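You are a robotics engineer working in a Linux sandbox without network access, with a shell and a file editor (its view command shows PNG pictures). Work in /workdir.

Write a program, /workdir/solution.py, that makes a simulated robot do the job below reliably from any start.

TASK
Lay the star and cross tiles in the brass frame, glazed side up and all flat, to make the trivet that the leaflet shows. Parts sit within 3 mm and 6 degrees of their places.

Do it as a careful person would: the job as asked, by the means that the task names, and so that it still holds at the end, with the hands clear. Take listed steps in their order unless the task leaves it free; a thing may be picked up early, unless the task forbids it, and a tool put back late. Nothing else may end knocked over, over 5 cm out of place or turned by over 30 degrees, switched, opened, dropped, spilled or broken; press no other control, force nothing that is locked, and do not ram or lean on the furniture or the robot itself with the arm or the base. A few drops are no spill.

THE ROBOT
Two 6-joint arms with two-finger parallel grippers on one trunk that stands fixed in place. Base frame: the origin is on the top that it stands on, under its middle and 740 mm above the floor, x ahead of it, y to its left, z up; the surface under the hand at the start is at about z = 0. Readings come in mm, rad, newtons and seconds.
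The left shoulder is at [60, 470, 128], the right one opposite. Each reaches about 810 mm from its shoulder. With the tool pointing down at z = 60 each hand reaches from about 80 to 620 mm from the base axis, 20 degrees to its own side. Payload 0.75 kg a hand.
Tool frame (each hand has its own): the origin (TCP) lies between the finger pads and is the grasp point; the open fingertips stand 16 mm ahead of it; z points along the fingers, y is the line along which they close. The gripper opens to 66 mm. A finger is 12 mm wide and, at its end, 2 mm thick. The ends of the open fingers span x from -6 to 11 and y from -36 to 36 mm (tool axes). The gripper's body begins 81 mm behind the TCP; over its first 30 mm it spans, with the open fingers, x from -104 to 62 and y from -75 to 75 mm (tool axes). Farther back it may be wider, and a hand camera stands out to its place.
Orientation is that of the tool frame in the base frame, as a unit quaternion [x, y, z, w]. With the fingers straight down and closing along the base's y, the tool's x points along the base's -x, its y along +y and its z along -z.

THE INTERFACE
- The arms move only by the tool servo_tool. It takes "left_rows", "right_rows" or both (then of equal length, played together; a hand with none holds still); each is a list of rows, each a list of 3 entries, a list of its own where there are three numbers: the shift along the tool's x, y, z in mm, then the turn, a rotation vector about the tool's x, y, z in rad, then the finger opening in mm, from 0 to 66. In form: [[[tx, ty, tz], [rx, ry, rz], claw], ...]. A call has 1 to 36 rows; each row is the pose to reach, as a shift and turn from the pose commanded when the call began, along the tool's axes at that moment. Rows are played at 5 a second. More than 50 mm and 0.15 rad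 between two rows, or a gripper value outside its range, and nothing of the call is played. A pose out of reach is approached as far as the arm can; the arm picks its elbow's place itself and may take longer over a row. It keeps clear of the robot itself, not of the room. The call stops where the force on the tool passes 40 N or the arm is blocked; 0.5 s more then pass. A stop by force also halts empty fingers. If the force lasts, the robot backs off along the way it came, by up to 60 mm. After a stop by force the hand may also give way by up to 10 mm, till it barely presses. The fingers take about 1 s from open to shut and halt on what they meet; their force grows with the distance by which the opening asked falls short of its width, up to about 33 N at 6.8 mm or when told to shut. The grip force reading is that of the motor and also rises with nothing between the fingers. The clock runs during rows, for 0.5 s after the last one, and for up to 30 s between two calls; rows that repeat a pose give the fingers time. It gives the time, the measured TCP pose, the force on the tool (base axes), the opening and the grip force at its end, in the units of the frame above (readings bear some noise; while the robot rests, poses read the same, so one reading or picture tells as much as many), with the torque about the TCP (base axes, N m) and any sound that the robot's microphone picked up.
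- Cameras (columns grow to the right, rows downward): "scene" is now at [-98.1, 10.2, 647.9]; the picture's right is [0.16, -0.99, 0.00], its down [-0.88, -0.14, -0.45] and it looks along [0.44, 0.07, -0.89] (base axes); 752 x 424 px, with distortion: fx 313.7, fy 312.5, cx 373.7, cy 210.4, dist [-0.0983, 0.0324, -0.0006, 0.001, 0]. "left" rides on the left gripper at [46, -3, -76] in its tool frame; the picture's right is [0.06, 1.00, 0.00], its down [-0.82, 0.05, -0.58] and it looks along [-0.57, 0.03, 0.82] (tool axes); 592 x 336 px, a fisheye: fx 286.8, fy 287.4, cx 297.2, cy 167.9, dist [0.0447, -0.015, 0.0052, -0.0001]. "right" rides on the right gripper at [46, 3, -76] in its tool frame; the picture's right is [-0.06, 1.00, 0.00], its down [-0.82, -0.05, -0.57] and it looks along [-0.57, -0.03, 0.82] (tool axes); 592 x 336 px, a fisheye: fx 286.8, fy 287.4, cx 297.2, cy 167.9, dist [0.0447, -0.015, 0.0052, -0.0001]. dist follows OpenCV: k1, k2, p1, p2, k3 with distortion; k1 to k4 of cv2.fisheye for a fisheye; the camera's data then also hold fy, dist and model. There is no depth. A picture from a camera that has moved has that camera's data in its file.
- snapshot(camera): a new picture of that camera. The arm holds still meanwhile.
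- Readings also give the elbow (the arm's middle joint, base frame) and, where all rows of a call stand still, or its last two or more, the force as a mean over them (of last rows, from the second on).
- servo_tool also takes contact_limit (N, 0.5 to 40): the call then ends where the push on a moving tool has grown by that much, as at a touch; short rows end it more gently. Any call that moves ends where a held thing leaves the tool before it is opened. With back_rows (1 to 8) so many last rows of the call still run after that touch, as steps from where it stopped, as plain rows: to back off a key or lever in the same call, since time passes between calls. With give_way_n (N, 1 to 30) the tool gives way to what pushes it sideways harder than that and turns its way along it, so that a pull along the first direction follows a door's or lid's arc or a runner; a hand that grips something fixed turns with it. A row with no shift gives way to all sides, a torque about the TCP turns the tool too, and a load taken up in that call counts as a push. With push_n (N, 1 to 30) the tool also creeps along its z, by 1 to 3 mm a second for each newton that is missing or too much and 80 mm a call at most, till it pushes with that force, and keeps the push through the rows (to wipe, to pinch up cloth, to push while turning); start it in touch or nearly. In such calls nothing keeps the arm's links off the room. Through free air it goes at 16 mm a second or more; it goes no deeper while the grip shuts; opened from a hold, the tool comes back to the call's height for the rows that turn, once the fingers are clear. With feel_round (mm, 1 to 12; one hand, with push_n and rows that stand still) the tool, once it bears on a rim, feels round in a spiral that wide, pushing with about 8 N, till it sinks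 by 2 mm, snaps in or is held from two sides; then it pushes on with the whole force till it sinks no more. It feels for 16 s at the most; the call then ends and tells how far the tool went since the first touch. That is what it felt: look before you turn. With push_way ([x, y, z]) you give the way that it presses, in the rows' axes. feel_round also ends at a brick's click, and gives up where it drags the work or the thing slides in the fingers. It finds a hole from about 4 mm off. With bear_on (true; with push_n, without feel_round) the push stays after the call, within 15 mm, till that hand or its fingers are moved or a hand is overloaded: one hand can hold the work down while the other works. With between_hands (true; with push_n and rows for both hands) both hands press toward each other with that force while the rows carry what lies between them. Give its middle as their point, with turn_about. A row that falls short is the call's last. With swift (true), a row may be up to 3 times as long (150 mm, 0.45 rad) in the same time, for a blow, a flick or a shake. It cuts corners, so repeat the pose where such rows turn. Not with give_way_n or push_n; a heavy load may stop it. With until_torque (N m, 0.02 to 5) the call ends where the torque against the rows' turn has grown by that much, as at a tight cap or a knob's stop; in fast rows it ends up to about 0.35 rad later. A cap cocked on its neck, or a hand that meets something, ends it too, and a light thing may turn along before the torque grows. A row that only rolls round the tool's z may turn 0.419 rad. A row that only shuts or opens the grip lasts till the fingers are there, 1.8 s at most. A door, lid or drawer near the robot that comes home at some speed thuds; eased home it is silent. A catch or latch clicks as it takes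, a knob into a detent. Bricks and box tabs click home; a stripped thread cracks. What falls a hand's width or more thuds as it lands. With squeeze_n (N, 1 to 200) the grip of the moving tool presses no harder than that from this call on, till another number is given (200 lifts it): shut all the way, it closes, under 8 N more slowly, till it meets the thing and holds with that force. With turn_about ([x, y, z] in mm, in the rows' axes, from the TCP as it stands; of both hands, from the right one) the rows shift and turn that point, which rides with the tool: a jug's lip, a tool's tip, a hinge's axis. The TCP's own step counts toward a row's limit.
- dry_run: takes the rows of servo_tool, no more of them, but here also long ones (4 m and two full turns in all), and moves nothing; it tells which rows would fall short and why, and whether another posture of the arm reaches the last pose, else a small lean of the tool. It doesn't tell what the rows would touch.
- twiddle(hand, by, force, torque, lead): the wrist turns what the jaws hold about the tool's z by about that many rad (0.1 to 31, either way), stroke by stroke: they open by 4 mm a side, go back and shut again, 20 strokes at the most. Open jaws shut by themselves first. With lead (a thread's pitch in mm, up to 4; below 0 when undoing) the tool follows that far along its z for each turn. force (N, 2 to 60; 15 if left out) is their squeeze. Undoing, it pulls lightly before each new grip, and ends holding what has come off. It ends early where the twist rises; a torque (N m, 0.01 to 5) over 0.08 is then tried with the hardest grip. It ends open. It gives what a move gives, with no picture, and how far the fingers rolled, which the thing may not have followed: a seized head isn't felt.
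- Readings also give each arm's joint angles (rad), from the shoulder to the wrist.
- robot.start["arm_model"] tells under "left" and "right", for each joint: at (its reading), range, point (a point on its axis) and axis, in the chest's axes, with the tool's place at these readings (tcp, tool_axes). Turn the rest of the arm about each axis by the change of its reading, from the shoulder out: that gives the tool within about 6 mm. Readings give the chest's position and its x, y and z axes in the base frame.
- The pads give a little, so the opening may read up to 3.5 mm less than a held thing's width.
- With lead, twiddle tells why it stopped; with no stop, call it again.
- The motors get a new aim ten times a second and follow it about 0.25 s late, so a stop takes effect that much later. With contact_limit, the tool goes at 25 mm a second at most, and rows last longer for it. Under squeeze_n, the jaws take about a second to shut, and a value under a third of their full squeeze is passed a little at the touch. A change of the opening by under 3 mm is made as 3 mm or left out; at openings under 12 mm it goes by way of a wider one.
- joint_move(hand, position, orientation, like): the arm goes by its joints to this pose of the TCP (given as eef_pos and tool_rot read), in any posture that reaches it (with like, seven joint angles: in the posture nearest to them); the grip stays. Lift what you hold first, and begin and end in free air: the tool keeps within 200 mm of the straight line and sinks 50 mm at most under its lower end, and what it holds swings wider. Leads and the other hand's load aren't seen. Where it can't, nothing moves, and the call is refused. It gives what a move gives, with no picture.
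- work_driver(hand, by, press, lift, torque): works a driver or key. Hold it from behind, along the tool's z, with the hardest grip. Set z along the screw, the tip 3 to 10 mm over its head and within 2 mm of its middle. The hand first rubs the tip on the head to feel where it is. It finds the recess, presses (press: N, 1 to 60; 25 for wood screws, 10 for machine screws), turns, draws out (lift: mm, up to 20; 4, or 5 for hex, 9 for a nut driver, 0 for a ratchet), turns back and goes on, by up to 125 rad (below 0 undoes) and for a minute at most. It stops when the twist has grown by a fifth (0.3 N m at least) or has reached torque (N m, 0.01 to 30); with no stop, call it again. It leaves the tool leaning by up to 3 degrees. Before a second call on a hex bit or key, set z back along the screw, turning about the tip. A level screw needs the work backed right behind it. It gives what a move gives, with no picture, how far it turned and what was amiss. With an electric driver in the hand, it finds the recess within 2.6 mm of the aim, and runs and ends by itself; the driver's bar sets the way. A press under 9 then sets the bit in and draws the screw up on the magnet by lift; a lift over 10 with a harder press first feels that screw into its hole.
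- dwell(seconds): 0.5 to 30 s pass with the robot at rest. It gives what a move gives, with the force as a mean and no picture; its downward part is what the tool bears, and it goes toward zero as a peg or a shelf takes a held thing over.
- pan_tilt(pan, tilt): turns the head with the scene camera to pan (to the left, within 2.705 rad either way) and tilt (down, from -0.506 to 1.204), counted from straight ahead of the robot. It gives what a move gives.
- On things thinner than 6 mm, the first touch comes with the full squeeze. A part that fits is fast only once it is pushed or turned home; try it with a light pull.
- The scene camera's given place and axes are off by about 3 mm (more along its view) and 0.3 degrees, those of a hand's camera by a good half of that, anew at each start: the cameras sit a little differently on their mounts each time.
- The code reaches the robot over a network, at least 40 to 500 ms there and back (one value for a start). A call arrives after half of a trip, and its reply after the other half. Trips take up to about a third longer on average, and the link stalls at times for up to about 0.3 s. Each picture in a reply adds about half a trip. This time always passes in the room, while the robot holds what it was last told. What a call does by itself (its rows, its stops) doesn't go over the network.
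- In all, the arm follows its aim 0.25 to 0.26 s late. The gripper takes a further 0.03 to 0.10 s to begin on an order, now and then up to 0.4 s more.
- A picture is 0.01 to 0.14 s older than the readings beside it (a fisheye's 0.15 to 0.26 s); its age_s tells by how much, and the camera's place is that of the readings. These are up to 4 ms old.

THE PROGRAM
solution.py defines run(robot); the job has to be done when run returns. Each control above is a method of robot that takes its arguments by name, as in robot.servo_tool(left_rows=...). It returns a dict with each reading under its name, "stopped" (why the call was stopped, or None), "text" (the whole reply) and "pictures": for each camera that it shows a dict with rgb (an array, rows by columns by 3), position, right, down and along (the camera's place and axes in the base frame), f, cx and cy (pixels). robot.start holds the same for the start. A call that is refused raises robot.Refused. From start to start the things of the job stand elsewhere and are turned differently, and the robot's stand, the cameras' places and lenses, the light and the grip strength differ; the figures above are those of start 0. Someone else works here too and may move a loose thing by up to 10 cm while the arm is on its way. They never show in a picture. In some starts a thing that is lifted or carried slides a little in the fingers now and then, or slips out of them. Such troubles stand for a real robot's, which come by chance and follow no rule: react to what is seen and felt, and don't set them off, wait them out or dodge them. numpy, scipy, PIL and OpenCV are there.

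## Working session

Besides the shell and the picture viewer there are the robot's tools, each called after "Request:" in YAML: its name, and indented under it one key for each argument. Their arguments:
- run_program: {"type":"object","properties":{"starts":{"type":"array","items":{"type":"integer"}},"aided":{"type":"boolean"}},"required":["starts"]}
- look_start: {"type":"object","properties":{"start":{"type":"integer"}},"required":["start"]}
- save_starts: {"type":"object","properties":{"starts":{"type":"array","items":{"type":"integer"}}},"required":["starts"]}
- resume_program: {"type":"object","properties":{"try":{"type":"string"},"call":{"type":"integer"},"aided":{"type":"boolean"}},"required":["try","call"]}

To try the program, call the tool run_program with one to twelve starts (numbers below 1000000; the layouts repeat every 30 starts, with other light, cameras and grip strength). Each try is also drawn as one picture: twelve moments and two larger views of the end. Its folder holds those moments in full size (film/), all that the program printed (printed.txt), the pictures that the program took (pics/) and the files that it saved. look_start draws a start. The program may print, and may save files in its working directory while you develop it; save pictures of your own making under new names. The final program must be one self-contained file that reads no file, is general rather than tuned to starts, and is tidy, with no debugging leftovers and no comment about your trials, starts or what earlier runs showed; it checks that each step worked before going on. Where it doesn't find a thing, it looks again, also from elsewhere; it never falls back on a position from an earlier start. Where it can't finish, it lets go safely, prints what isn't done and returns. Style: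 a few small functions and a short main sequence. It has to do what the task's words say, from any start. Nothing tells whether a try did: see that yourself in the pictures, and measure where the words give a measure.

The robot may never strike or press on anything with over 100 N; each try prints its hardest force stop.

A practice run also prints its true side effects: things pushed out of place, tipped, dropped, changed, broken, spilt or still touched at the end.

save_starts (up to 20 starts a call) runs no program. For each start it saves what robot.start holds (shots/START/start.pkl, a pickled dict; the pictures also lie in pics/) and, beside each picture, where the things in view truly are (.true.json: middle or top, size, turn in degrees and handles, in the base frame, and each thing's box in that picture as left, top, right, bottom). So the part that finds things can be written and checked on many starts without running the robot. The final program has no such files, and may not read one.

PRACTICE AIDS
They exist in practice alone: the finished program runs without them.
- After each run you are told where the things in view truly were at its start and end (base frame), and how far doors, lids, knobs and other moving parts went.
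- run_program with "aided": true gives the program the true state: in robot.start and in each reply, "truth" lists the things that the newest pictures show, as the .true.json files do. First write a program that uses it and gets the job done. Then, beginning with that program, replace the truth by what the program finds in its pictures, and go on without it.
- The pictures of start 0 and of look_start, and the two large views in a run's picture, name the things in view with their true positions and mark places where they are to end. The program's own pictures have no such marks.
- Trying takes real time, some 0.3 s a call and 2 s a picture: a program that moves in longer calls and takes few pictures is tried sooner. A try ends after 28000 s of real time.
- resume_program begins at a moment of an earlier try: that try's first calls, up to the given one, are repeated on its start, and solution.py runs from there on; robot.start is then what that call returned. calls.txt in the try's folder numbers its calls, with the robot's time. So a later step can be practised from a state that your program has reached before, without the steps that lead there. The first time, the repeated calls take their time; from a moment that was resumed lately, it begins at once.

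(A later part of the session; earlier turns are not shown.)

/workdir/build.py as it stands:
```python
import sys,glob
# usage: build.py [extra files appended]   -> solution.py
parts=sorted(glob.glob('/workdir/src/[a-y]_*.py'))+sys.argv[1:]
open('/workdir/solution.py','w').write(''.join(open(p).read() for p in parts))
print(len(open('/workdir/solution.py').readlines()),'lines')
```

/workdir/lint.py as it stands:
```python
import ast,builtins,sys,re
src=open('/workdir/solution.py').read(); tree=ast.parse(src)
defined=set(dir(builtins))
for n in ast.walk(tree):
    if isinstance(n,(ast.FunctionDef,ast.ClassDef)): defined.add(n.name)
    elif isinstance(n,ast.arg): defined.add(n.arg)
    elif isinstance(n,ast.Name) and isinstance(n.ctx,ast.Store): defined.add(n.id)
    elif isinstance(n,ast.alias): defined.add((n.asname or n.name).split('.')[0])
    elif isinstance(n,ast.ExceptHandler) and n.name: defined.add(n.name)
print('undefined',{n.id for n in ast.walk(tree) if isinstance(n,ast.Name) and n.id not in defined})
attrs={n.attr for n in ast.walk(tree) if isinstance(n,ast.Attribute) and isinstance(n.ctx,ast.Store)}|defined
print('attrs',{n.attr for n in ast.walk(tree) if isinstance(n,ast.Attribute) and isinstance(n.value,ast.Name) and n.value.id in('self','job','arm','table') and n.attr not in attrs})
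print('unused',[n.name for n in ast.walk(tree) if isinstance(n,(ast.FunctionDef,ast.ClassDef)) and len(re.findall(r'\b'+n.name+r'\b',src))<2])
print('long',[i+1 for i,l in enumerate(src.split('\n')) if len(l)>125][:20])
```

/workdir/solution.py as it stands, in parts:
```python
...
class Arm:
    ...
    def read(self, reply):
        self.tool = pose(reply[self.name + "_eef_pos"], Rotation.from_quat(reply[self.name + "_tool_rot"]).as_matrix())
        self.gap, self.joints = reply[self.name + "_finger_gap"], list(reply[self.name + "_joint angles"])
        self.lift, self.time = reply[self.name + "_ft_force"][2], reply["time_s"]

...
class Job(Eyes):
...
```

```bash
cd /workdir && cat src/d_find.py src/d_table.py; grep FINAL runs/032_start*/trace.txt | cut -c1-140
```

```text
# ---------------------------------------------------------------- knowing a tile from near by

def resting_turns(kind):
    """The ways in which a tile can lie: glaze up, propped on something, on an edge, glaze down."""
    step = 15 if kind is CORNER else 9
    lying = np.arange(0, 360 / kind.folds, step)
    around = np.arange(0, 360, step)
    ways = [[turn(Z, yaw) @ face for yaw in lying] for face in (np.eye(4), turn(X, 180))]
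    if kind.folds == 1:
        ways += [[turn(Z, yaw) @ turn(axis, lean) for yaw in around] for axis in (X, Y) for lean in (-26, 26)]
    backs = {CORNER: (0, 90, 225), EDGE: (0, 135, 225), CROSS: (45,)}.get(kind, (22.5,))
    return ways + [[turn(Z, yaw) @ turn(X, 82) @ turn(Z, back) for yaw in around] for back in backs]


class Patch:
    """What a view shows round a point, square to the line of sight at a pixel a mm, as edges of eight directions."""

    def __init__(self, view, point, reach):
        self.point, self.reach, self.half = point, reach, reach + 42
        self.sight = point - view.place[:3, 3]
        right = unit(np.cross(view.place[:3, 1], self.sight))
        self.axes = np.array([right, np.cross(unit(self.sight), right), unit(self.sight)])
        ticks = np.arange(-self.half, self.half + 0.1, 0.5)
        pixels = view.project(point + np.dstack(np.meshgrid(ticks, ticks)) @ self.axes[:2])
        picture, seen = cv2.pyrDown(view.colours(pixels)), view.sees(pixels[::2, ::2])
        across, down = (cv2.Sobel(picture, -1, *order) / 8 for order in ((1, 0), (0, 1)))
        slopes = [np.linalg.norm(np.cos(a) * across + np.sin(a) * down, axis=2) for a in np.arange(8) * np.pi / 8]
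        edges = [np.where(seen, np.tanh(np.maximum(slopes[k] - 2 * slopes[k - 4], 0) / 8), 0.3) for k in range(8)]
        edges = [cv2.GaussianBlur(cv2.dilate(edge.astype(np.float32), np.ones((3, 3))), (0, 0), 1) for edge in edges]
        self.windows = np.lib.stride_tricks.sliding_window_view(np.array(edges) - 0.4, (2 * reach + 1,) * 2, (1, 2))

    def match(self, kind, turned):
        """The best score and pose for a tile that is turned so."""
        edges = kind.coarse[(kind.coarse["faces"] @ (self.axes[2] @ turned[:3, :3])).min(1) < -0.2]
        into = (self.axes @ turned[:3, :3]).T
        points, along = (edges["point"] - kind.middle) @ into, edges["along"] @ into
        spots = np.round(points[:, :2] / (1 + points[:, 2:] / np.linalg.norm(self.sight))).astype(int) + 42
        way = np.round(np.arctan2(along[:, 0], -along[:, 1]) * 8 / np.pi).astype(int) % 8
        weights = np.linalg.norm(along[:, :2], axis=1).astype(np.float32)
        scores = np.tensordot(weights, self.windows[way, spots[:, 1], spots[:, 0]], 1)
        row, column = np.unravel_index(scores.argmax(), scores.shape)
        middle = self.point + np.array([column - self.reach, row - self.reach]) @ self.axes[:2]
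        return scores.max() / np.sqrt(weights.sum()), pose(middle) @ turned @ pose(-kind.middle)


def guesses(view, point, kinds, reach):
    """Rough poses for each way of lying, the likeliest first."""
    patch, found = Patch(view, point, reach), []
    for kind in kinds:
        for way in resting_turns(kind):
            matches = sorted((patch.match(kind, turned) for turned in way), key=lambda match: -match[0])
            other = next((match for match in matches if angle(inv(match[1]) @ matches[0][1]) > 40), None)
            found += [(score, Piece(kind, T)) for score, T in filter(None, (matches[0], other))]
    return [piece for _, piece in sorted(found, key=lambda guess: -guess[0])]


def carry_over(view, piece):
    """A tile's pose in another view, whose place is only known to some millimetres."""
    matched = Patch(view, piece.middle(), 14).match(piece.kind, pose(rotation=piece.pose[:3, :3]))[1]
    return max((fit(view, piece.kind, T, slack=(4, 4, 4, 0.08, 0.08, 0.08)) for T in (piece.pose, matched)),
               key=lambda T: merit(view, piece.kind, T))


def without(view, pieces):
    """The view without the faces of those of these tiles that show whole in it."""
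    fits = [(piece.kind, *relocate(view, piece.kind.face, piece.pose, 13)) for piece in pieces]
    return covered(view, [Piece(kind, T).slices()[2] for kind, T, sure in fits if sure > 0.7], 0)


def candidates(view, point, kinds=TILES, reach=24, known=()):
    """The few tiles near a point that fit a view best, other than those that are known."""
    sight = unit(point - view.place[:3, 3])
    pieces = [Piece(piece.kind, fit(view, piece.kind, piece.pose, (7, 5, 4, 3, 2, 2), slack=(8, 8, 5, 0.2, 0.2, 0.2)))
              for piece in guesses(view, point, kinds, reach)[:30]]
    pieces = [piece for piece in pieces if all(np.linalg.norm(np.cross(other.middle() - piece.middle(), sight)) > 14
                                               for other in known if other.kind is piece.kind)]
    return sorted(pieces, key=lambda piece: -merit(view, piece.kind, piece.pose))[:4]


def recognise(views, pieces):
    """The candidate that fits all views best, as it lies in the last one, and the evidence for it."""
    fits = [(piece.kind, [carry_over(view, piece) for view in views]) for piece in pieces]
    kind, poses = max(fits, key=lambda found: sum(merit(view, found[0], T) for view, T in zip(views, found[1])))
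    poses = [max(own, *(carry_over(view, Piece(kind, T)) for T in poses), key=functools.partial(merit, view, kind))
             for view, own in zip(views, poses)]
    return Piece(kind, poses[-1]), np.mean([evidence(view, kind, T) for view, T in zip(views, poses)])


# ---------------------------------------------------------------- the table from the head

CELL = 2.0                      # mm of the table for each pixel of its map
GRID = np.dstack(np.meshgrid(np.arange(-20, 780, CELL), np.arange(-620, 620, CELL), indexing="ij"))
FEET = (0, 0, 70), (60, 470, 120), (60, -470, 120)      # what the robot stands on or hides: x, y, radius


def disc(radius):
    return cv2.getStructuringElement(cv2.MORPH_ELLIPSE, (2 * round(radius / CELL) + 1,) * 2)


def largest(mask):
    _, labels, stats, _ = cv2.connectedComponentsWithStats(mask)
    return labels == 1 + stats[1:, cv2.CC_STAT_AREA].argmax()


def solid(mask, radius):
    """The parts of a mask in which a disc has room."""
    mask = cv2.morphologyEx(mask.astype(np.uint8), cv2.MORPH_OPEN, disc(radius))
    if not mask.any():
        raise Setback("the table and the leaflet aren't to be seen")
    return mask


def cells(points):
    return np.clip(np.round((points[..., :2] - GRID[0, 0]) / CELL), 0, np.array(GRID.shape[:2]) - 1).astype(np.int32)


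def region(points, margin=0):
    """The part of the map that these points span, with a margin round it or, below 0, within it."""
    inside = cv2.fillConvexPoly(np.zeros(GRID.shape[:2], np.uint8), cv2.convexHull(cells(points)[:, ::-1]), 1)
    return (cv2.dilate if margin > 0 else cv2.erode)(inside, disc(abs(margin))) > 0


def shadow(view, corners):
    """The part of the map that a thing with these corners hides."""
    eye = view.place[:3, 3]
    return region(eye + (corners - eye) * eye[2] / (eye[2] - corners[:, 2:]), 8)


def plan_view(view, height):
    pixels = view.project(np.dstack([GRID, np.full(GRID.shape[:2], height)]))
    return view.colours(pixels), view.sees(pixels)


def find_frame(view):
    """The pose of the square ring of brass."""
    rgb, seen = plan_view(view, 18)
    brass = np.clip((rgb[..., :2].min(2) - rgb[..., 2]) / (rgb[..., 1] + 20), 0, 0.5) * seen
    ticks, best = np.arange(-130, 131, CELL), (-np.inf, None)
    for yaw in range(-45, 45, 2):
        out = np.abs(np.dstack(np.meshgrid(ticks, ticks, indexing="ij")) @ turn(Z, yaw)[:2, :2]).max(2)
        ring, beside = np.abs(out - 73) < 5, np.abs(np.abs(out - 73) - 14) < 3
        scores = cv2.filter2D(brass, -1, ring / ring.sum() - beside / beside.sum())
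        if scores.max() > best[0]:
            best = scores.max(), shift(*GRID.reshape(-1, 2)[scores.argmax()], FLOOR) @ turn(Z, yaw)
    if best[0] < 0.1:
        raise Setback("the frame isn't to be seen")
    return best[1]


def find_leaflet(grey, frame):
    """The middle of the sheet's foot, with x pointing into the easel, which faces the frame."""
    points, columns = GRID[grey], np.flatnonzero(grey.any(0))
    edge = GRID[grey.argmax(0)[columns], columns]
    edge = edge[edge[:, 0] < np.percentile(edge[:, 0], 25) + 50]
    slope, offset = siegelslopes(edge[:, 0], edge[:, 1])
    near = shift(x=offset) @ turn(Z, -np.degrees(np.arctan(slope)))
    points = apply(inv(near), np.c_[points, np.zeros(len(points))])
    near = near @ shift(y=points[points[:, 0] < 60, 1].mean())
    return near if frame[0, 3] < offset else near @ shift(x=EASEL[:, 0].max()) @ turn(Z, 180)


def oddness(rgb):
    """How little each place looks like anything that goes on in a line from it, as cloths and rims do."""
    rgb = cv2.GaussianBlur(np.sqrt(rgb + 10), (0, 0), 1)
    size, least = rgb.shape[1::-1], np.full(rgb.shape[:2], np.inf, np.float32)
    for way in np.radians(np.arange(0, 360, 3)):
        total = np.zeros_like(least)
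        for far in np.arange(16, 100, 12) / CELL:
            moved = cv2.warpAffine(rgb, np.array([[1, 0, far * np.cos(way)], [0, 1, far * np.sin(way)]]), size,
                                   borderMode=cv2.BORDER_REPLICATE)
            total += np.minimum(cv2.transform(cv2.absdiff(moved, rgb), np.ones((1, 3))), 6)
        least = np.minimum(least, total / 7)
    return least


class Table:
    """What the head sees: the frame, the leaflet, the spots that may be tiles, and the bare cloth."""

    def __init__(self, view):
        rgb, seen = plan_view(view, 0)
        smooth = cv2.GaussianBlur(rgb, (0, 0), 1.5) + 10
        green = largest(solid(seen & (smooth[..., 1] > 1.14 * smooth[..., 0]), 4))
        red, lit, blue = np.moveaxis(smooth / np.median(smooth[green], 0), 2, 0)
        cloth = GRID[solid(seen & (np.abs(red / lit - 1) < 0.12), 25) > 0]
        grey = largest(solid(region(cloth) & (red > 1.15 * lit) & (blue > 0.77 * red) & (blue > 0.45), 4))
        self.frame = find_frame(view)
        self.leaflet = find_leaflet(region(GRID[grey]), self.frame)
        easel, rim = apply(self.leaflet, EASEL), apply(self.frame, BRIM)
        room, hidden = region(cloth, -12), shadow(view, easel)
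        feet = np.min([np.linalg.norm(GRID - (x, y), axis=2) - radius for x, y, radius in FEET], 0)
        odd = oddness(plan_view(view, 13)[0]) * (room & ~hidden & (feet > 0))
        plain = (np.abs(red / lit - 1) < 0.15) & (odd < 1.5)
        self.bare = cv2.distanceTransform((room & plain & ~hidden & (feet > 55)).astype(np.uint8), cv2.DIST_L2, 5) * CELL
        self.taken = ~(room & (plain | hidden | shadow(view, rim))) | region(easel, 10)    # where the frame can't slide
        self.shown = np.clip(odd - 1.2, 0, 1.5)
        self.odd = self.shown * (region(rim, -20) | ~region(rim, 8))        # what no known thing accounts for
        self.unclear = 0.1 * (hidden & ~self.taken) + 0.2 * region(rim, 8)  # where a tile may lie unnoticed

    def room_at(self, points):
        """How far the bare cloth reaches round these points."""
        return self.bare[tuple(cells(points).T)]

    def trace(self, piece):
        """How much shows where a tile should be."""
        return self.shown[region(piece.slices()[0], 8)].sum()

    def explain(self, piece):
        """Takes a known tile off the map of odd places, where it may show a little off."""
        self.odd[region(piece.slices()[0], 8)] = 0
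        self.odd[region(piece.slices()[0], 18)] *= 0.5

    def next_spot(self, blanks):
        """The oddest spot, where each look in vain counts against those round it."""
        blobs = sum(cv2.GaussianBlur(self.odd + self.unclear, (0, 0), size / CELL) for size in (9, 18))
        for blank in blanks:
            blobs *= 1 - 0.65 * np.exp(-(np.linalg.norm(GRID - blank[:2], axis=2) / 32) ** 4)
        return np.r_[GRID.reshape(-1, 2)[blobs.argmax()], 13]
runs/032_start27/trace.txt:3073 c1186 p430 FINAL 0.8 0.9 0.7 1.3 0.7 2.0 1.1 0.9 1.1 1.0 0.4 1.5 1.6
runs/032_start48/trace.txt:1882 c703 p254 FINAL 0.5 0.7 0.8 1.1 0.2 1.7 0.7 0.9 0.6 1.3 1.8 1.2 1.7
runs/032_start72/trace.txt:2237 c945 p350 FINAL 2.0 0.3 0.7 0.4 1.4 1.2 0.6 1.1 1.7 1.4 0.5 1.6 1.0
runs/032_start79/trace.txt:2360 c988 p361 FINAL 0.7 0.3 1.0 1.4 2.1 0.4 0.2 1.7 0.4 1.0 0.3 1.2 0.7
runs/032_start80/trace.txt:1807 c722 p266 FINAL 0.2 1.5 0.8 1.4 0.9 1.3 1.1 0.3 0.9 1.3 0.4 0.9 0.1
runs/032_start85/trace.txt:2130 c858 p308 FINAL 0.2 1.5 0.3 0.7 1.9 2.1 0.9 1.7 1.9 1.1 1.5 1.4 1.5
runs/032_start86/trace.txt:2001 c885 p344 FINAL 0.5 0.7 1.2 1.0 1.4 0.7 1.5 1.8 1.2 1.6 1.5 0.7 1.0
runs/032_start87/trace.txt:2899 c1239 p462 FINAL 1.5 0.8 1.1 0.6 0.5 1.1 0.9 1.3 0.5 1.1 0.6 0.8 0.6
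```

```bash
cd /workdir && python3 - <<'E'
p='src/a_geom.py'
s=open(p).read()
doc='''"""Lays the star and cross tiles in the brass frame, as the leaflet shows.

The head camera finds the frame, the leaflet and the spots that may be tiles; the hand cameras tell the tiles apart and
guide each grip and each placing by fitting the parts' edges to their pictures. Job.step picks what to do next from
what has been seen, so a tile that is moved, lost or badly seated is simply looked for and handled again.
"""
'''
if not s.startswith('"""'): open(p,'w').write(doc+s)
E
python3 build.py && python3 lint.py; awk 'length>125' solution.py | wc -l; grep -nE "open\(|pickle|truth|TRACE|say\(|run [0-9]|start [0-9]|TODO|debug" solution.py; python3 -c "
import solution; print(solution.run)"; cp solution.py final_033.py; md5sum solution.py
cat > chk.py <<'E'
# usage: python3 chk.py < lines "start: fx fy fyaw | x y z yaw ; ..." (tiles in the tool's order: C E B C E W C E B C E W X)
import sys, numpy as np
LEG=33*(1-.5**.5); W=LEG-66
def rot(a): a=np.radians(a); return np.array([[np.cos(a),-np.sin(a)],[np.sin(a),np.cos(a)]])
wrap=lambda a,p:(a+p/2)%p-p/2
for line in sys.stdin:
    if ':' not in line: continue
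    name,rest=line.split(':'); f,t=rest.split('|'); fx,fy,fa=map(float,f.split())
    T=[list(map(float,q.split())) for q in t.split(';')]; assert len(T)==13,(name,len(T))
    out=[];used=set();blue=[]
    for k,(x,y,z,a) in zip('CEBCEWCEBCEWX',T):
        p=rot(-fa)@np.array([x-fx,y-fy]); a-=fa
        if k=='C': c=[(rot(90*i)@np.array([-49.85,-49.85]),90*i,360) for i in range(4)]
        elif k=='E': c=[(rot(90*i)@np.array([0,-49.6]),90*i,360) for i in range(4)]
        elif k=='X': c=[(np.zeros(2),0,90)]
        else: c=[(rot(90*i)@np.array([33,33]),0,45) for i in range(4)]
        i=int(np.argmin([np.linalg.norm(p-q[0]) for q in c])); used.add((k if k in 'CEX' else 'S',i))
        if k=='B': blue.append(i)
        out.append((np.linalg.norm(p-c[i][0]),abs(wrap(a-c[i][1],c[i][2])),z))
    o=np.array(out)
    ok=len(used)==13 and (blue[0]-blue[1])%2==0 and o[:,0].max()<=3 and o[:,1].max()<=6 and (o[:,2]==16).all()
    print(name,'OK' if ok else 'BAD','max off %.1f mm, max turn %.0f deg, z %g..%g'%(o[:,0].max(),o[:,1].max(),o[:,2].min(),o[:,2].max()))
E
```

```text
1723 lines
undefined set()
attrs set()
unused []
long []
0
1318:        """Measures a tile that is to be taken; one that seems to lean may in truth lie flat."""
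<function run at 0x7f9e05d5a840>
185ced078aeeaf071b6bf26580bfeaf9  solution.py
```

```bash
cd /workdir && sed -i 's/may in truth lie flat/may really lie flat/' src/g_job.py && python3 build.py && python3 lint.py && grep -c truth solution.py; cp solution.py final_033.py; md5sum solution.py
```

```text
1723 lines
undefined set()
attrs set()
unused []
long []
0
70c323726c7703ae4ea6d1dbf450e1e7  solution.py
```

Request:
run_program:
  starts: [1000,1001,1002,1003,1004,1005,1006,1007,1008,1009]

```text
start 1000: the program ran to its end; ended at 1197 s after 527 calls; force stops 0; side effects: none; picture: runs/033_start1000/film.png
truly, at the start (base frame, mm): brass trivet frame middle [250.0, -13.0, 10.0], turned -83.0 degrees; black corner tile middle [341.0, 291.0, 16.0], turned 94.0 degrees; teal edge tile middle [346.0, 396.0, 12.0], turned 1.0 degrees; blue star tile middle [242.0, 381.0, 16.0], turned -44.0 degrees; black corner tile middle [283.0, -194.0, 16.0], turned 137.0 degrees; teal edge tile middle [423.0, -364.0, 14.0], turned -3.0 degrees; white star tile middle [222.0, 262.0, 16.0], turned 85.0 degrees; black corner tile middle [390.0, 202.0, 16.0], turned 2.0 degrees; teal edge tile middle [403.0, 116.0, 16.0], turned -129.0 degrees; blue star tile middle [191.0, -276.0, 14.0], turned -58.0 degrees; black corner tile middle [420.0, -126.0, 7.0], turned 35.0 degrees; teal edge tile middle [213.0, -174.0, 16.0], turned -123.0 degrees; white star tile middle [351.0, -435.0, 16.0], turned -169.0 degrees; yellow cross tile middle [285.0, 141.0, 16.0], turned -42.0 degrees; red felt board middle [309.0, -298.0, 5.0], turned -93.0 degrees; trivet leaflet middle [571.0, 65.0, 133.0], turned -93.0 degrees
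truly, at the end (base frame, mm): brass trivet frame middle [250.0, -13.0, 10.0], turned -83.0 degrees; black corner tile middle [194.0, 31.0, 16.0], turned -83.0 degrees; teal edge tile middle [243.0, 37.0, 16.0], turned -173.0 degrees; blue star tile middle [213.0, 16.0, 16.0], turned -84.0 degrees; black corner tile middle [207.0, -68.0, 16.0], turned 6.0 degrees; teal edge tile middle [300.0, -7.0, 16.0], turned 97.0 degrees; white star tile middle [278.0, 25.0, 16.0], turned 98.0 degrees; black corner tile middle [293.0, 43.0, 16.0], turned -174.0 degrees; teal edge tile middle [200.0, -18.0, 16.0], turned -83.0 degrees; blue star tile middle [286.0, -42.0, 16.0], turned -83.0 degrees; black corner tile middle [306.0, -57.0, 16.0], turned 97.0 degrees; teal edge tile middle [256.0, -62.0, 16.0], turned 7.0 degrees; white star tile middle [221.0, -48.0, 16.0], turned -83.0 degrees; yellow cross tile middle [250.0, -12.0, 16.0], turned 7.0 degrees; red felt board middle [309.0, -298.0, 5.0], turned -93.0 degrees; brown felt board middle [295.0, 245.0, 5.0], turned -90.0 degrees
The trivet is laid.

start 1001: the program ran to its end; ended at 1478 s after 613 calls; force stops 0; side effects: none; picture: runs/033_start1001/film.png
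truly, at the start (base frame, mm): brass trivet frame middle [228.0, -17.0, 10.0], turned -96.0 degrees; black corner tile middle [421.0, 286.0, 7.0], turned -137.0 degrees; teal edge tile middle [325.0, 257.0, 16.0], turned -138.0 degrees; blue star tile middle [271.0, 372.0, 16.0], turned 56.0 degrees; black corner tile middle [200.0, -123.0, 16.0], turned -172.0 degrees; teal edge tile middle [413.0, -194.0, 12.0], turned 95.0 degrees; white star tile middle [181.0, 264.0, 16.0], turned 90.0 degrees; black corner tile middle [405.0, 385.0, 7.0], turned 114.0 degrees; teal edge tile middle [404.0, 111.0, 16.0], turned 92.0 degrees; blue star tile middle [316.0, -315.0, 16.0], turned -161.0 degrees; black corner tile middle [404.0, -271.0, 16.0], turned -101.0 degrees; teal edge tile middle [413.0, -366.0, 16.0], turned -155.0 degrees; white star tile middle [253.0, -418.0, 15.0], turned 105.0 degrees; yellow cross tile middle [183.0, 151.0, 16.0], turned -143.0 degrees; brown felt board middle [278.0, 243.0, 5.0], turned -93.0 degrees; red felt board middle [298.0, -269.0, 5.0], turned -86.0 degrees
truly, at the end (base frame, mm): brass trivet frame middle [228.0, -17.0, 10.0], turned -96.0 degrees; black corner tile middle [185.0, 38.0, 16.0], turned -96.0 degrees; teal edge tile middle [233.0, 32.0, 16.0], turned 174.0 degrees; blue star tile middle [199.0, 19.0, 16.0], turned -6.0 degrees; black corner tile middle [272.0, -72.0, 16.0], turned 82.0 degrees; teal edge tile middle [278.0, -23.0, 16.0], turned 83.0 degrees; white star tile middle [265.0, 12.0, 16.0], turned 84.0 degrees; black corner tile middle [284.0, 27.0, 16.0], turned 173.0 degrees; teal edge tile middle [179.0, -11.0, 16.0], turned -96.0 degrees; blue star tile middle [257.0, -53.0, 16.0],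 turned -141.0 degrees; black corner tile middle [173.0, -62.0, 16.0], turned -6.0 degrees; teal edge tile middle [223.0, -67.0, 16.0], turned -6.0 degrees; white star tile middle [193.0, -45.0, 16.0], turned 174.0 degrees; yellow cross tile middle [229.0, -17.0, 16.0], turned -96.0 degrees; red felt board middle [298.0, -269.0, 5.0], turned -86.0 degrees; brown felt board middle [278.0, 242.0, 5.0], turned -93.0 degrees
Looked again 1 x because the edge tile isn't where it was.
The trivet is laid.

start 1002: the program ran to its end; ended at 2560 s after 1062 calls; force stops 0; side effects: none; picture: runs/033_start1002/film.png
truly, at the start (base frame, mm): brass trivet frame middle [537.0, -32.0, 10.0], turned -83.0 degrees; black corner tile middle [465.0, -413.0, 16.0], turned -159.0 degrees; teal edge tile middle [441.0, -326.0, 16.0], turned 120.0 degrees; blue star tile middle [612.0, -419.0, 16.0], turned -164.0 degrees; black corner tile middle [419.0, 147.0, 7.0], turned 145.0 degrees; teal edge tile middle [630.0, 246.0, 16.0], turned -122.0 degrees; white star tile middle [608.0, -303.0, 16.0], turned 96.0 degrees; black corner tile middle [523.0, -252.0, 16.0], turned 140.0 degrees; teal edge tile middle [437.0, -167.0, 12.0], turned -84.0 degrees; blue star tile middle [678.0, 120.0, 13.0], turned 14.0 degrees; black corner tile middle [586.0, 118.0, 16.0], turned -102.0 degrees; teal edge tile middle [435.0, 380.0, 11.0], turned 13.0 degrees; white star tile middle [616.0, 386.0, 14.0], turned 27.0 degrees; yellow cross tile middle [609.0, -206.0, 16.0], turned 99.0 degrees; trivet leaflet middle [270.0, -35.0, 133.0], turned 91.0 degrees; brown felt board middle [556.0, -302.0, 5.0], turned 89.0 degrees
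truly, at the end (base frame, mm): brass trivet frame middle [474.0, -35.0, 10.0], turned -90.0 degrees; black corner tile middle [423.0, -85.0, 16.0], turned 0.0 degrees; teal edge tile middle [474.0, -84.0, 16.0], turned 0.0 degrees; blue star tile middle [508.0, -67.0, 16.0], turned -90.0 degrees; black corner tile middle [424.0, 15.0, 16.0], turned -90.0 degrees; teal edge tile middle [424.0, -35.0, 16.0], turned -89.0 degrees; white star tile middle [441.0, -68.0, 16.0], turned 135.0 degrees; black corner tile middle [525.0, -84.0, 16.0], turned 90.0 degrees; teal edge tile middle [524.0, -34.0, 16.0], turned 90.0 degrees; blue star tile middle [440.0, -3.0, 16.0], turned -89.0 degrees; black corner tile middle [524.0, 17.0, 16.0], turned -180.0 degrees; teal edge tile middle [472.0, 16.0, 16.0], turned -179.0 degrees; white star tile middle [506.0, -1.0, 16.0], turned -46.0 degrees; yellow cross tile middle [474.0, -34.0, 16.0], turned -180.0 degrees; brown felt board middle [556.0, -302.0, 5.0], turned 89.0 degrees; red felt board middle [555.0, 235.0, 5.0], turned 90.0 degrees
Looked again 1 x because the hand doesn't come to rest where it should.
Looked again 1 x because the frame isn't where it was.
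The trivet is laid.

start 1003: the program ran to its end; ended at 1305 s after 612 calls; force stops 0; side effects: none; picture: runs/033_start1003/film.png
truly, at the start (base frame, mm): brass trivet frame middle [265.0, -28.0, 10.0], turned -97.0 degrees; black corner tile middle [403.0, 405.0, 16.0], turned 137.0 degrees; teal edge tile middle [326.0, 282.0, 16.0], turned 179.0 degrees; blue star tile middle [235.0, 381.0, 16.0], turned 72.0 degrees; black corner tile middle [403.0, -202.0, 16.0], turned 169.0 degrees; teal edge tile middle [407.0, -368.0, 11.0], turned -86.0 degrees; white star tile middle [318.0, 123.0, 16.0], turned 47.0 degrees; black corner tile middle [309.0, 348.0, 16.0], turned -100.0 degrees; teal edge tile middle [416.0, 215.0, 12.0], turned -85.0 degrees; blue star tile middle [173.0, -244.0, 16.0], turned -158.0 degrees; black corner tile middle [299.0, -239.0, 16.0], turned 150.0 degrees; teal edge tile middle [240.0, -326.0, 16.0], turned -175.0 degrees; white star tile middle [224.0, -441.0, 13.0], turned -158.0 degrees; yellow cross tile middle [208.0, 138.0, 16.0], turned 27.0 degrees; brown felt board middle [295.0, 245.0, 5.0], turned -90.0 degrees; red felt board middle [278.0, -283.0, 5.0], turned -87.0 degrees
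truly, at the end (base frame, mm): brass trivet frame middle [265.0, -28.0, 10.0], turned -97.0 degrees; black corner tile middle [221.0, 28.0, 16.0], turned -97.0 degrees; teal edge tile middle [215.0, -22.0, 16.0], turned -97.0 degrees; blue star tile middle [236.0, 10.0, 16.0], turned 38.0 degrees; black corner tile middle [209.0, -72.0, 16.0], turned -6.0 degrees; teal edge tile middle [259.0, -78.0, 16.0], turned -7.0 degrees; white star tile middle [301.0, 2.0, 16.0], turned 39.0 degrees; black corner tile middle [320.0, 16.0, 16.0], turned 172.0 degrees; teal edge tile middle [270.0, 21.0, 16.0], turned 173.0 degrees; blue star tile middle [294.0, -65.0, 16.0], turned -141.0 degrees; black corner tile middle [309.0, -84.0, 16.0], turned 84.0 degrees; teal edge tile middle [315.0, -34.0, 16.0], turned 83.0 degrees; white star tile middle [227.0, -57.0, 16.0], turned -96.0 degrees; yellow cross tile middle [265.0, -26.0, 16.0], turned 83.0 degrees; red felt board middle [278.0, -283.0, 5.0], turned -87.0 degrees; brown felt board middle [295.0, 245.0, 5.0], turned -90.0 degrees
Looked again 1 x because the white star tile isn't where it was.
The trivet is laid.

start 1004: the program ran to its end; ended at 1489 s after 565 calls; force stops 0; side effects: none; picture: runs/033_start1004/film.png
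truly, at the start (base frame, mm): brass trivet frame middle [252.0, -15.0, 10.0], turned 110.0 degrees; black corner tile middle [309.0, 244.0, 16.0], turned -83.0 degrees; teal edge tile middle [415.0, 254.0, 14.0], turned 13.0 degrees; blue star tile middle [260.0, 345.0, 16.0], turned 109.0 degrees; black corner tile middle [267.0, -175.0, 16.0], turned -28.0 degrees; teal edge tile middle [338.0, -303.0, 16.0], turned -8.0 degrees; white star tile middle [243.0, 245.0, 16.0], turned -83.0 degrees; black corner tile middle [176.0, 137.0, 13.0], turned 2.0 degrees; teal edge tile middle [374.0, 157.0, 16.0], turned -147.0 degrees; blue star tile middle [240.0, -317.0, 16.0], turned 10.0 degrees; black corner tile middle [429.0, -251.0, 7.0], turned -73.0 degrees; teal edge tile middle [421.0, -144.0, 10.0], turned -124.0 degrees; white star tile middle [262.0, -420.0, 16.0], turned -59.0 degrees; yellow cross tile middle [243.0, 148.0, 16.0], turned -80.0 degrees; red felt board middle [295.0, -285.0, 5.0], turned -90.0 degrees; brown felt board middle [295.0, 245.0, 5.0], turned -90.0 degrees
truly, at the end (base frame, mm): brass trivet frame middle [252.0, -16.0, 10.0], turned 110.0 degrees; black corner tile middle [187.0, 15.0, 16.0], turned -70.0 degrees; teal edge tile middle [299.0, 1.0, 16.0], turned 111.0 degrees; blue star tile middle [209.0, 4.0, 16.0], turned 110.0 degrees; black corner tile middle [316.0, -46.0, 16.0], turned 109.0 degrees; teal edge tile middle [205.0, -33.0, 16.0], turned -70.0 degrees; white star tile middle [271.0, 27.0, 16.0], turned -70.0 degrees; black corner tile middle [282.0, 49.0, 16.0], turned -161.0 degrees; teal edge tile middle [235.0, 32.0, 16.0], turned -160.0 degrees; blue star tile middle [293.0, -36.0, 16.0], turned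 20.0 degrees; black corner tile middle [221.0, -80.0, 16.0], turned 19.0 degrees; teal edge tile middle [268.0, -63.0, 16.0], turned 21.0 degrees; white star tile middle [231.0, -58.0, 16.0], turned 20.0 degrees; yellow cross tile middle [251.0, -16.0, 16.0], turned -70.0 degrees; red felt board middle [295.0, -285.0, 5.0], turned -90.0 degrees; brown felt board middle [295.0, 245.0, 5.0], turned -90.0 degrees
The trivet is laid.

start 1005: the program ran to its end; ended at 1408 s after 597 calls; force stops 0; side effects: none; picture: runs/033_start1005/film.png
truly, at the start (base frame, mm): brass trivet frame middle [219.0, -7.0, 10.0], turned -99.0 degrees; black corner tile middle [159.0, 235.0, 16.0], turned -111.0 degrees; teal edge tile middle [274.0, 162.0, 16.0], turned -52.0 degrees; blue star tile middle [224.0, 391.0, 16.0], turned 30.0 degrees; black corner tile middle [340.0, -122.0, 16.0], turned -77.0 degrees; teal edge tile middle [421.0, -299.0, 10.0], turned -149.0 degrees; white star tile middle [265.0, 295.0, 16.0], turned 57.0 degrees; black corner tile middle [355.0, 310.0, 16.0], turned 60.0 degrees; teal edge tile middle [384.0, 181.0, 16.0], turned -27.0 degrees; blue star tile middle [186.0, -257.0, 16.0], turned 162.0 degrees; black corner tile middle [357.0, -445.0, 0.0], turned -169.0 degrees; teal edge tile middle [371.0, -219.0, 16.0], turned -70.0 degrees; white star tile middle [258.0, -158.0, 16.0], turned 171.0 degrees; yellow cross tile middle [181.0, 164.0, 14.0], turned 98.0 degrees; trivet leaflet middle [587.0, -54.0, 133.0], turned -90.0 degrees; brown felt board middle [287.0, 269.0, 5.0], turned -83.0 degrees
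truly, at the end (base frame, mm): brass trivet frame middle [219.0, -7.0, 10.0], turned -99.0 degrees; black corner tile middle [277.0, 35.0, 16.0], turned 172.0 degrees; teal edge tile middle [227.0, 43.0, 16.0], turned 171.0 degrees; blue star tile middle [191.0, 30.0, 16.0], turned -9.0 degrees; black corner tile middle [260.0, -64.0, 16.0], turned 82.0 degrees; teal edge tile middle [212.0, -56.0, 16.0], turned -9.0 degrees; white star tile middle [257.0, 20.0, 16.0], turned 36.0 degrees; black corner tile middle [177.0, 49.0, 16.0], turned -100.0 degrees; teal edge tile middle [170.0, 1.0, 16.0], turned -99.0 degrees; blue star tile middle [247.0, -45.0, 16.0], turned 171.0 degrees; black corner tile middle [162.0, -49.0, 16.0], turned -8.0 degrees; teal edge tile middle [269.0, -14.0, 16.0], turned 81.0 degrees; white star tile middle [181.0, -35.0, 16.0], turned 171.0 degrees; yellow cross tile middle [218.0, -7.0, 16.0], turned 172.0 degrees; red felt board middle [292.0, -288.0, 5.0], turned -87.0 degrees; brown felt board middle [287.0, 269.0, 5.0], turned -83.0 degrees
Looked again 1 x because the corner tile isn't where it was.
The trivet is laid.

start 1006: the program ran to its end; ended at 1317 s after 508 calls; force stops 0; side effects: none; picture: runs/033_start1006/film.png
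truly, at the start (base frame, mm): brass trivet frame middle [215.0, -20.0, 10.0], turned -90.0 degrees; black corner tile middle [287.0, 366.0, 16.0], turned 178.0 degrees; teal edge tile middle [361.0, 220.0, 16.0], turned -81.0 degrees; blue star tile middle [194.0, 379.0, 16.0], turned -92.0 degrees; black corner tile middle [233.0, -153.0, 16.0], turned 164.0 degrees; teal edge tile middle [360.0, -258.0, 16.0], turned -72.0 degrees; white star tile middle [193.0, 245.0, 16.0], turned -83.0 degrees; black corner tile middle [323.0, 294.0, 16.0], turned -48.0 degrees; teal edge tile middle [361.0, 128.0, 14.0], turned -166.0 degrees; blue star tile middle [192.0, -221.0, 16.0], turned -12.0 degrees; black corner tile middle [321.0, -441.0, 11.0], turned -95.0 degrees; teal edge tile middle [283.0, -162.0, 16.0], turned 86.0 degrees; white star tile middle [193.0, -382.0, 16.0], turned 52.0 degrees; yellow cross tile middle [182.0, 113.0, 16.0], turned -171.0 degrees; trivet leaflet middle [520.0, -28.0, 133.0], turned -87.0 degrees; brown felt board middle [245.0, 245.0, 5.0], turned -90.0 degrees
truly, at the end (base frame, mm): brass trivet frame middle [215.0, -20.0, 10.0], turned -90.0 degrees; black corner tile middle [265.0, 30.0, 16.0], turned 180.0 degrees; teal edge tile middle [215.0, 30.0, 16.0], turned -180.0 degrees; blue star tile middle [181.0, 13.0, 16.0], turned -135.0 degrees; black corner tile middle [265.0, -68.0, 16.0], turned 89.0 degrees; teal edge tile middle [215.0, -71.0, 16.0], turned 0.0 degrees; white star tile middle [248.0, 14.0, 16.0], turned -90.0 degrees; black corner tile middle [164.0, 30.0, 16.0], turned -90.0 degrees; teal edge tile middle [265.0, -20.0, 16.0], turned 90.0 degrees; blue star tile middle [248.0, -52.0, 16.0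], turned 1.0 degrees; black corner tile middle [165.0, -71.0, 16.0], turned 1.0 degrees; teal edge tile middle [165.0, -20.0, 16.0], turned -90.0 degrees; white star tile middle [182.0, -53.0, 16.0], turned 91.0 degrees; yellow cross tile middle [215.0, -20.0, 16.0], turned -180.0 degrees; red felt board middle [269.0, -283.0, 5.0], turned -93.0 degrees; brown felt board middle [245.0, 245.0, 5.0], turned -90.0 degrees
Looked again 1 x because the edge tile isn't where it was.
The trivet is laid.

start 1007: the program ran to its end; ended at 1413 s after 604 calls; force stops 0; side effects: none; picture: runs/033_start1007/film.png
truly, at the start (base frame, mm): brass trivet frame middle [347.0, -29.0, 10.0], turned -179.0 degrees; black corner tile middle [389.0, 234.0, 16.0], turned -6.0 degrees; teal edge tile middle [350.0, 286.0, 16.0], turned 0.0 degrees; blue star tile middle [258.0, 401.0, 13.0], turned 119.0 degrees; black corner tile middle [360.0, -151.0, 16.0], turned -159.0 degrees; teal edge tile middle [414.0, -271.0, 11.0], turned -44.0 degrees; white star tile middle [243.0, 245.0, 16.0], turned -83.0 degrees; black corner tile middle [247.0, 314.0, 16.0], turned 103.0 degrees; teal edge tile middle [424.0, 150.0, 7.0], turned 92.0 degrees; blue star tile middle [169.0, -251.0, 13.0], turned -72.0 degrees; black corner tile middle [259.0, -201.0, 16.0], turned -131.0 degrees; teal edge tile middle [364.0, -431.0, 11.0], turned -151.0 degrees; white star tile middle [312.0, -313.0, 16.0], turned -27.0 degrees; yellow cross tile middle [175.0, 87.0, 7.0], turned 17.0 degrees; brown felt board middle [295.0, 245.0, 5.0], turned -90.0 degrees; red felt board middle [294.0, -279.0, 5.0], turned -87.0 degrees
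truly, at the end (base frame, mm): brass trivet frame middle [347.0, -29.0, 10.0], turned -179.0 degrees; black corner tile middle [396.0, 22.0, 16.0], turned -179.0 degrees; teal edge tile middle [347.0, 21.0, 16.0], turned -179.0 degrees; blue star tile middle [313.0, 4.0, 16.0], turned 91.0 degrees; black corner tile middle [298.0, -81.0, 16.0], turned 1.0 degrees; teal edge tile middle [348.0, -80.0, 16.0], turned 1.0 degrees; white star tile middle [379.0, 6.0, 16.0], turned 45.0 degrees; black corner tile middle [295.0, 21.0, 16.0], turned -89.0 degrees; teal edge tile middle [297.0, -31.0, 16.0], turned -89.0 degrees; blue star tile middle [380.0, -62.0, 16.0], turned -89.0 degrees; black corner tile middle [399.0, -79.0, 16.0], turned 91.0 degrees; teal edge tile middle [397.0, -28.0, 16.0], turned 91.0 degrees; white star tile middle [315.0, -63.0, 16.0], turned 2.0 degrees; yellow cross tile middle [346.0, -28.0, 16.0], turned 2.0 degrees; red felt board middle [294.0, -279.0, 5.0], turned -87.0 degrees; brown felt board middle [295.0, 245.0, 5.0], turned -90.0 degrees
Looked again 1 x because the left arm didn't get there: stopped in row 22 (left hand): the held thing left the tool; the commanded pose is now the measured one.
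Looked again 1 x because the right arm didn't get there: stopped in row 10 (right hand): the held thing left the tool; the commanded pose is now the measured one.
The trivet is laid.

start 1008: the program ran to its end; ended at 1553 s after 696 calls; force stops 0; side effects: none; picture: runs/033_start1008/film.png
truly, at the start (base frame, mm): brass trivet frame middle [207.0, -37.0, 10.0], turned 4.0 degrees; black corner tile middle [334.0, 396.0, 16.0], turned -39.0 degrees; teal edge tile middle [427.0, 271.0, 16.0], turned 102.0 degrees; blue star tile middle [249.0, 368.0, 16.0], turned -92.0 degrees; black corner tile middle [302.0, -186.0, 16.0], turned -109.0 degrees; teal edge tile middle [339.0, -298.0, 16.0], turned 97.0 degrees; white star tile middle [245.0, 271.0, 16.0], turned -85.0 degrees; black corner tile middle [340.0, 105.0, 16.0], turned 2.0 degrees; teal edge tile middle [389.0, 169.0, 16.0], turned 91.0 degrees; blue star tile middle [255.0, -338.0, 16.0], turned -135.0 degrees; black corner tile middle [407.0, -316.0, 16.0], turned -32.0 degrees; teal edge tile middle [311.0, -445.0, 10.0], turned 107.0 degrees; white star tile middle [196.0, -185.0, 16.0], turned -63.0 degrees; yellow cross tile middle [222.0, 164.0, 16.0], turned -124.0 degrees; brown felt board middle [297.0, 269.0, 5.0], turned -92.0 degrees; trivet leaflet middle [560.0, 10.0, 133.0], turned -85.0 degrees
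truly, at the end (base frame, mm): brass trivet frame middle [207.0, -37.0, 10.0], turned 4.0 degrees; black corner tile middle [253.0, 17.0, 16.0], turned -177.0 degrees; teal edge tile middle [202.0, 12.0, 16.0], turned -175.0 degrees; blue star tile middle [171.0, -7.0, 16.0], turned -176.0 degrees; black corner tile middle [261.0, -83.0, 16.0], turned 95.0 degrees; teal edge tile middle [257.0, -33.0, 16.0], turned 95.0 degrees; white star tile middle [238.0, -1.0, 16.0], turned -86.0 degrees; black corner tile middle [153.0, 8.0, 16.0], turned -87.0 degrees; teal edge tile middle [157.0, -41.0, 16.0], turned -86.0 degrees; blue star tile middle [243.0, -67.0, 16.0], turned -40.0 degrees; black corner tile middle [161.0, -89.0, 16.0], turned 5.0 degrees; teal edge tile middle [211.0, -86.0, 16.0], turned 4.0 degrees; white star tile middle [177.0, -72.0, 16.0], turned -41.0 degrees; yellow cross tile middle [207.0, -37.0, 16.0], turned -85.0 degrees; red felt board middle [295.0, -285.0, 5.0], turned -90.0 degrees; brown felt board middle [297.0, 269.0, 5.0], turned -92.0 degrees
Looked again 1 x because the corner tile isn't where it was.
Looked again 1 x because the right arm didn't get there: stopped in row 20 (right hand): the held thing left the tool; the commanded pose is now the measured one.
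The trivet is laid.

start 1009: the program ran to its end; ended at 1983 s after 870 calls; force stops 0; side effects: none; picture: runs/033_start1009/film.png
truly, at the start (base frame, mm): brass trivet frame middle [317.0, 19.0, 10.0], turned 166.0 degrees; black corner tile middle [189.0, 416.0, 5.0], turned 129.0 degrees; teal edge tile middle [381.0, 359.0, 16.0], turned -8.0 degrees; blue star tile middle [293.0, 441.0, 14.0], turned -145.0 degrees; black corner tile middle [410.0, -389.0, 0.0], turned -94.0 degrees; teal edge tile middle [402.0, -237.0, 16.0], turned -57.0 degrees; white star tile middle [410.0, 440.0, 14.0], turned -45.0 degrees; black corner tile middle [352.0, 271.0, 16.0], turned -109.0 degrees; teal edge tile middle [243.0, 334.0, 16.0], turned 103.0 degrees; blue star tile middle [180.0, -146.0, 16.0], turned -98.0 degrees; black corner tile middle [398.0, -141.0, 16.0], turned -118.0 degrees; teal edge tile middle [258.0, -186.0, 16.0], turned 105.0 degrees; white star tile middle [280.0, -382.0, 16.0], turned 68.0 degrees; yellow cross tile middle [220.0, 195.0, 16.0], turned -25.0 degrees; brown felt board middle [320.0, 290.0, 5.0], turned -89.0 degrees; red felt board middle [288.0, -257.0, 5.0], turned -92.0 degrees
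truly, at the end (base frame, mm): brass trivet frame middle [317.0, 19.0, 10.0], turned 166.0 degrees; black corner tile middle [379.0, 55.0, 16.0], turned 167.0 degrees; teal edge tile middle [270.0, 32.0, 16.0], turned -104.0 degrees; blue star tile middle [294.0, 60.0, 16.0], turned 165.0 degrees; black corner tile middle [354.0, -42.0, 16.0], turned 75.0 degrees; teal edge tile middle [305.0, -30.0, 16.0], turned -15.0 degrees; white star tile middle [358.0, 44.0, 16.0], turned -104.0 degrees; black corner tile middle [281.0, 81.0, 16.0], turned -104.0 degrees; teal edge tile middle [330.0, 68.0, 16.0], turned 165.0 degrees; blue star tile middle [341.0, -22.0, 16.0], turned -16.0 degrees; black corner tile middle [257.0, -17.0, 16.0], turned -14.0 degrees; teal edge tile middle [366.0, 5.0, 16.0], turned 75.0 degrees; white star tile middle [279.0, -4.0, 16.0], turned 120.0 degrees; yellow cross tile middle [319.0, 20.0, 16.0], turned -14.0 degrees; brown felt board middle [320.0, 290.0, 5.0], turned -89.0 degrees; red felt board middle [288.0, -257.0, 5.0], turned -92.0 degrees
Looked again 1 x because the left arm didn't get there: stopped in row 8 (left hand): the held thing left the tool; the commanded pose is now the measured one.
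Looked again 1 x because the right arm didn't get there: stopped in row 15 (right hand): the held thing left the tool; the commanded pose is now the measured one.
Looked again 1 x because the right arm didn't get there: stopped in row 16 (right hand): the held thing left the tool; the commanded pose is now the measured one.
Looked again 2 x because the frame isn't where it was.
Looked again 1 x because the left arm didn't get there: stopped in row 16 (left hand): the held thing left the tool; the commanded pose is now the measured one.
The trivet is laid.
```

```bash
cd /workdir && python3 chk.py <<'E'
1000: 250 -13 -83 | 194 31 16 -83; 243 37 16 -173; 213 16 16 -84; 207 -68 16 6; 300 -7 16 97; 278 25 16 98; 293 43 16 -174; 200 -18 16 -83; 286 -42 16 -83; 306 -57 16 97; 256 -62 16 7; 221 -48 16 -83; 250 -12 16 7
1001: 228 -17 -96 | 185 38 16 -96; 233 32 16 174; 199 19 16 -6; 272 -72 16 82; 278 -23 16 83; 265 12 16 84; 284 27 16 173; 179 -11 16 -96; 257 -53 16 -141; 173 -62 16 -6; 223 -67 16 -6; 193 -45 16 174; 229 -17 16 -96
1002: 474 -35 -90 | 423 -85 16 0; 474 -84 16 0; 508 -67 16 -90; 424 15 16 -90; 424 -35 16 -89; 441 -68 16 135; 525 -84 16 90; 524 -34 16 90; 440 -3 16 -89; 524 17 16 -180; 472 16 16 -179; 506 -1 16 -46; 474 -34 16 -180
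1003: 265 -28 -97 | 221 28 16 -97; 215 -22 16 -97; 236 10 16 38; 209 -72 16 -6; 259 -78 16 -7; 301 2 16 39; 320 16 16 172; 270 21 16 173; 294 -65 16 -141; 309 -84 16 84; 315 -34 16 83; 227 -57 16 -96; 265 -26 16 83
1004: 252 -16 110 | 187 15 16 -70; 299 1 16 111; 209 4 16 110; 316 -46 16 109; 205 -33 16 -70; 271 27 16 -70; 282 49 16 -161; 235 32 16 -160; 293 -36 16 20; 221 -80 16 19; 268 -63 16 21; 231 -58 16 20; 251 -16 16 -70
1005: 219 -7 -99 | 277 35 16 172; 227 43 16 171; 191 30 16 -9; 260 -64 16 82; 212 -56 16 -9; 257 20 16 36; 177 49 16 -100; 170 1 16 -99; 247 -45 16 171; 162 -49 16 -8; 269 -14 16 81; 181 -35 16 171; 218 -7 16 172
1006: 215 -20 -90 | 265 30 16 180; 215 30 16 -180; 181 13 16 -135; 265 -68 16 89; 215 -71 16 0; 248 14 16 -90; 164 30 16 -90; 265 -20 16 90; 248 -52 16 1; 165 -71 16 1; 165 -20 16 -90; 182 -53 16 91; 215 -20 16 -180
1007: 347 -29 -179 | 396 22 16 -179; 347 21 16 -179; 313 4 16 91; 298 -81 16 1; 348 -80 16 1; 379 6 16 45; 295 21 16 -89; 297 -31 16 -89; 380 -62 16 -89; 399 -79 16 91; 397 -28 16 91; 315 -63 16 2; 346 -28 16 2
1008: 207 -37 4 | 253 17 16 -177; 202 12 16 -175; 171 -7 16 -176; 261 -83 16 95; 257 -33 16 95; 238 -1 16 -86; 153 8 16 -87; 157 -41 16 -86; 243 -67 16 -40; 161 -89 16 5; 211 -86 16 4; 177 -72 16 -41; 207 -37 16 -85
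1009: 317 19 166 | 379 55 16 167; 270 32 16 -104; 294 60 16 165; 354 -42 16 75; 305 -30 16 -15; 358 44 16 -104; 281 81 16 -104; 330 68 16 165; 341 -22 16 -16; 257 -17 16 -14; 366 5 16 75; 279 -4 16 120; 319 20 16 -14
E
```

```text
1000 OK max off 1.8 mm, max turn 1 deg, z 16..16
1001 OK max off 1.9 mm, max turn 2 deg, z 16..16
1002 OK max off 2.4 mm, max turn 1 deg, z 16..16
1003 OK max off 2.0 mm, max turn 1 deg, z 16..16
1004 OK max off 1.6 mm, max turn 1 deg, z 16..16
1005 OK max off 1.3 mm, max turn 1 deg, z 16..16
1006 OK max off 1.9 mm, max turn 1 deg, z 16..16
1007 OK max off 1.6 mm, max turn 1 deg, z 16..16
1008 OK max off 1.6 mm, max turn 1 deg, z 16..16
1009 OK max off 2.3 mm, max turn 2 deg, z 16..16
```

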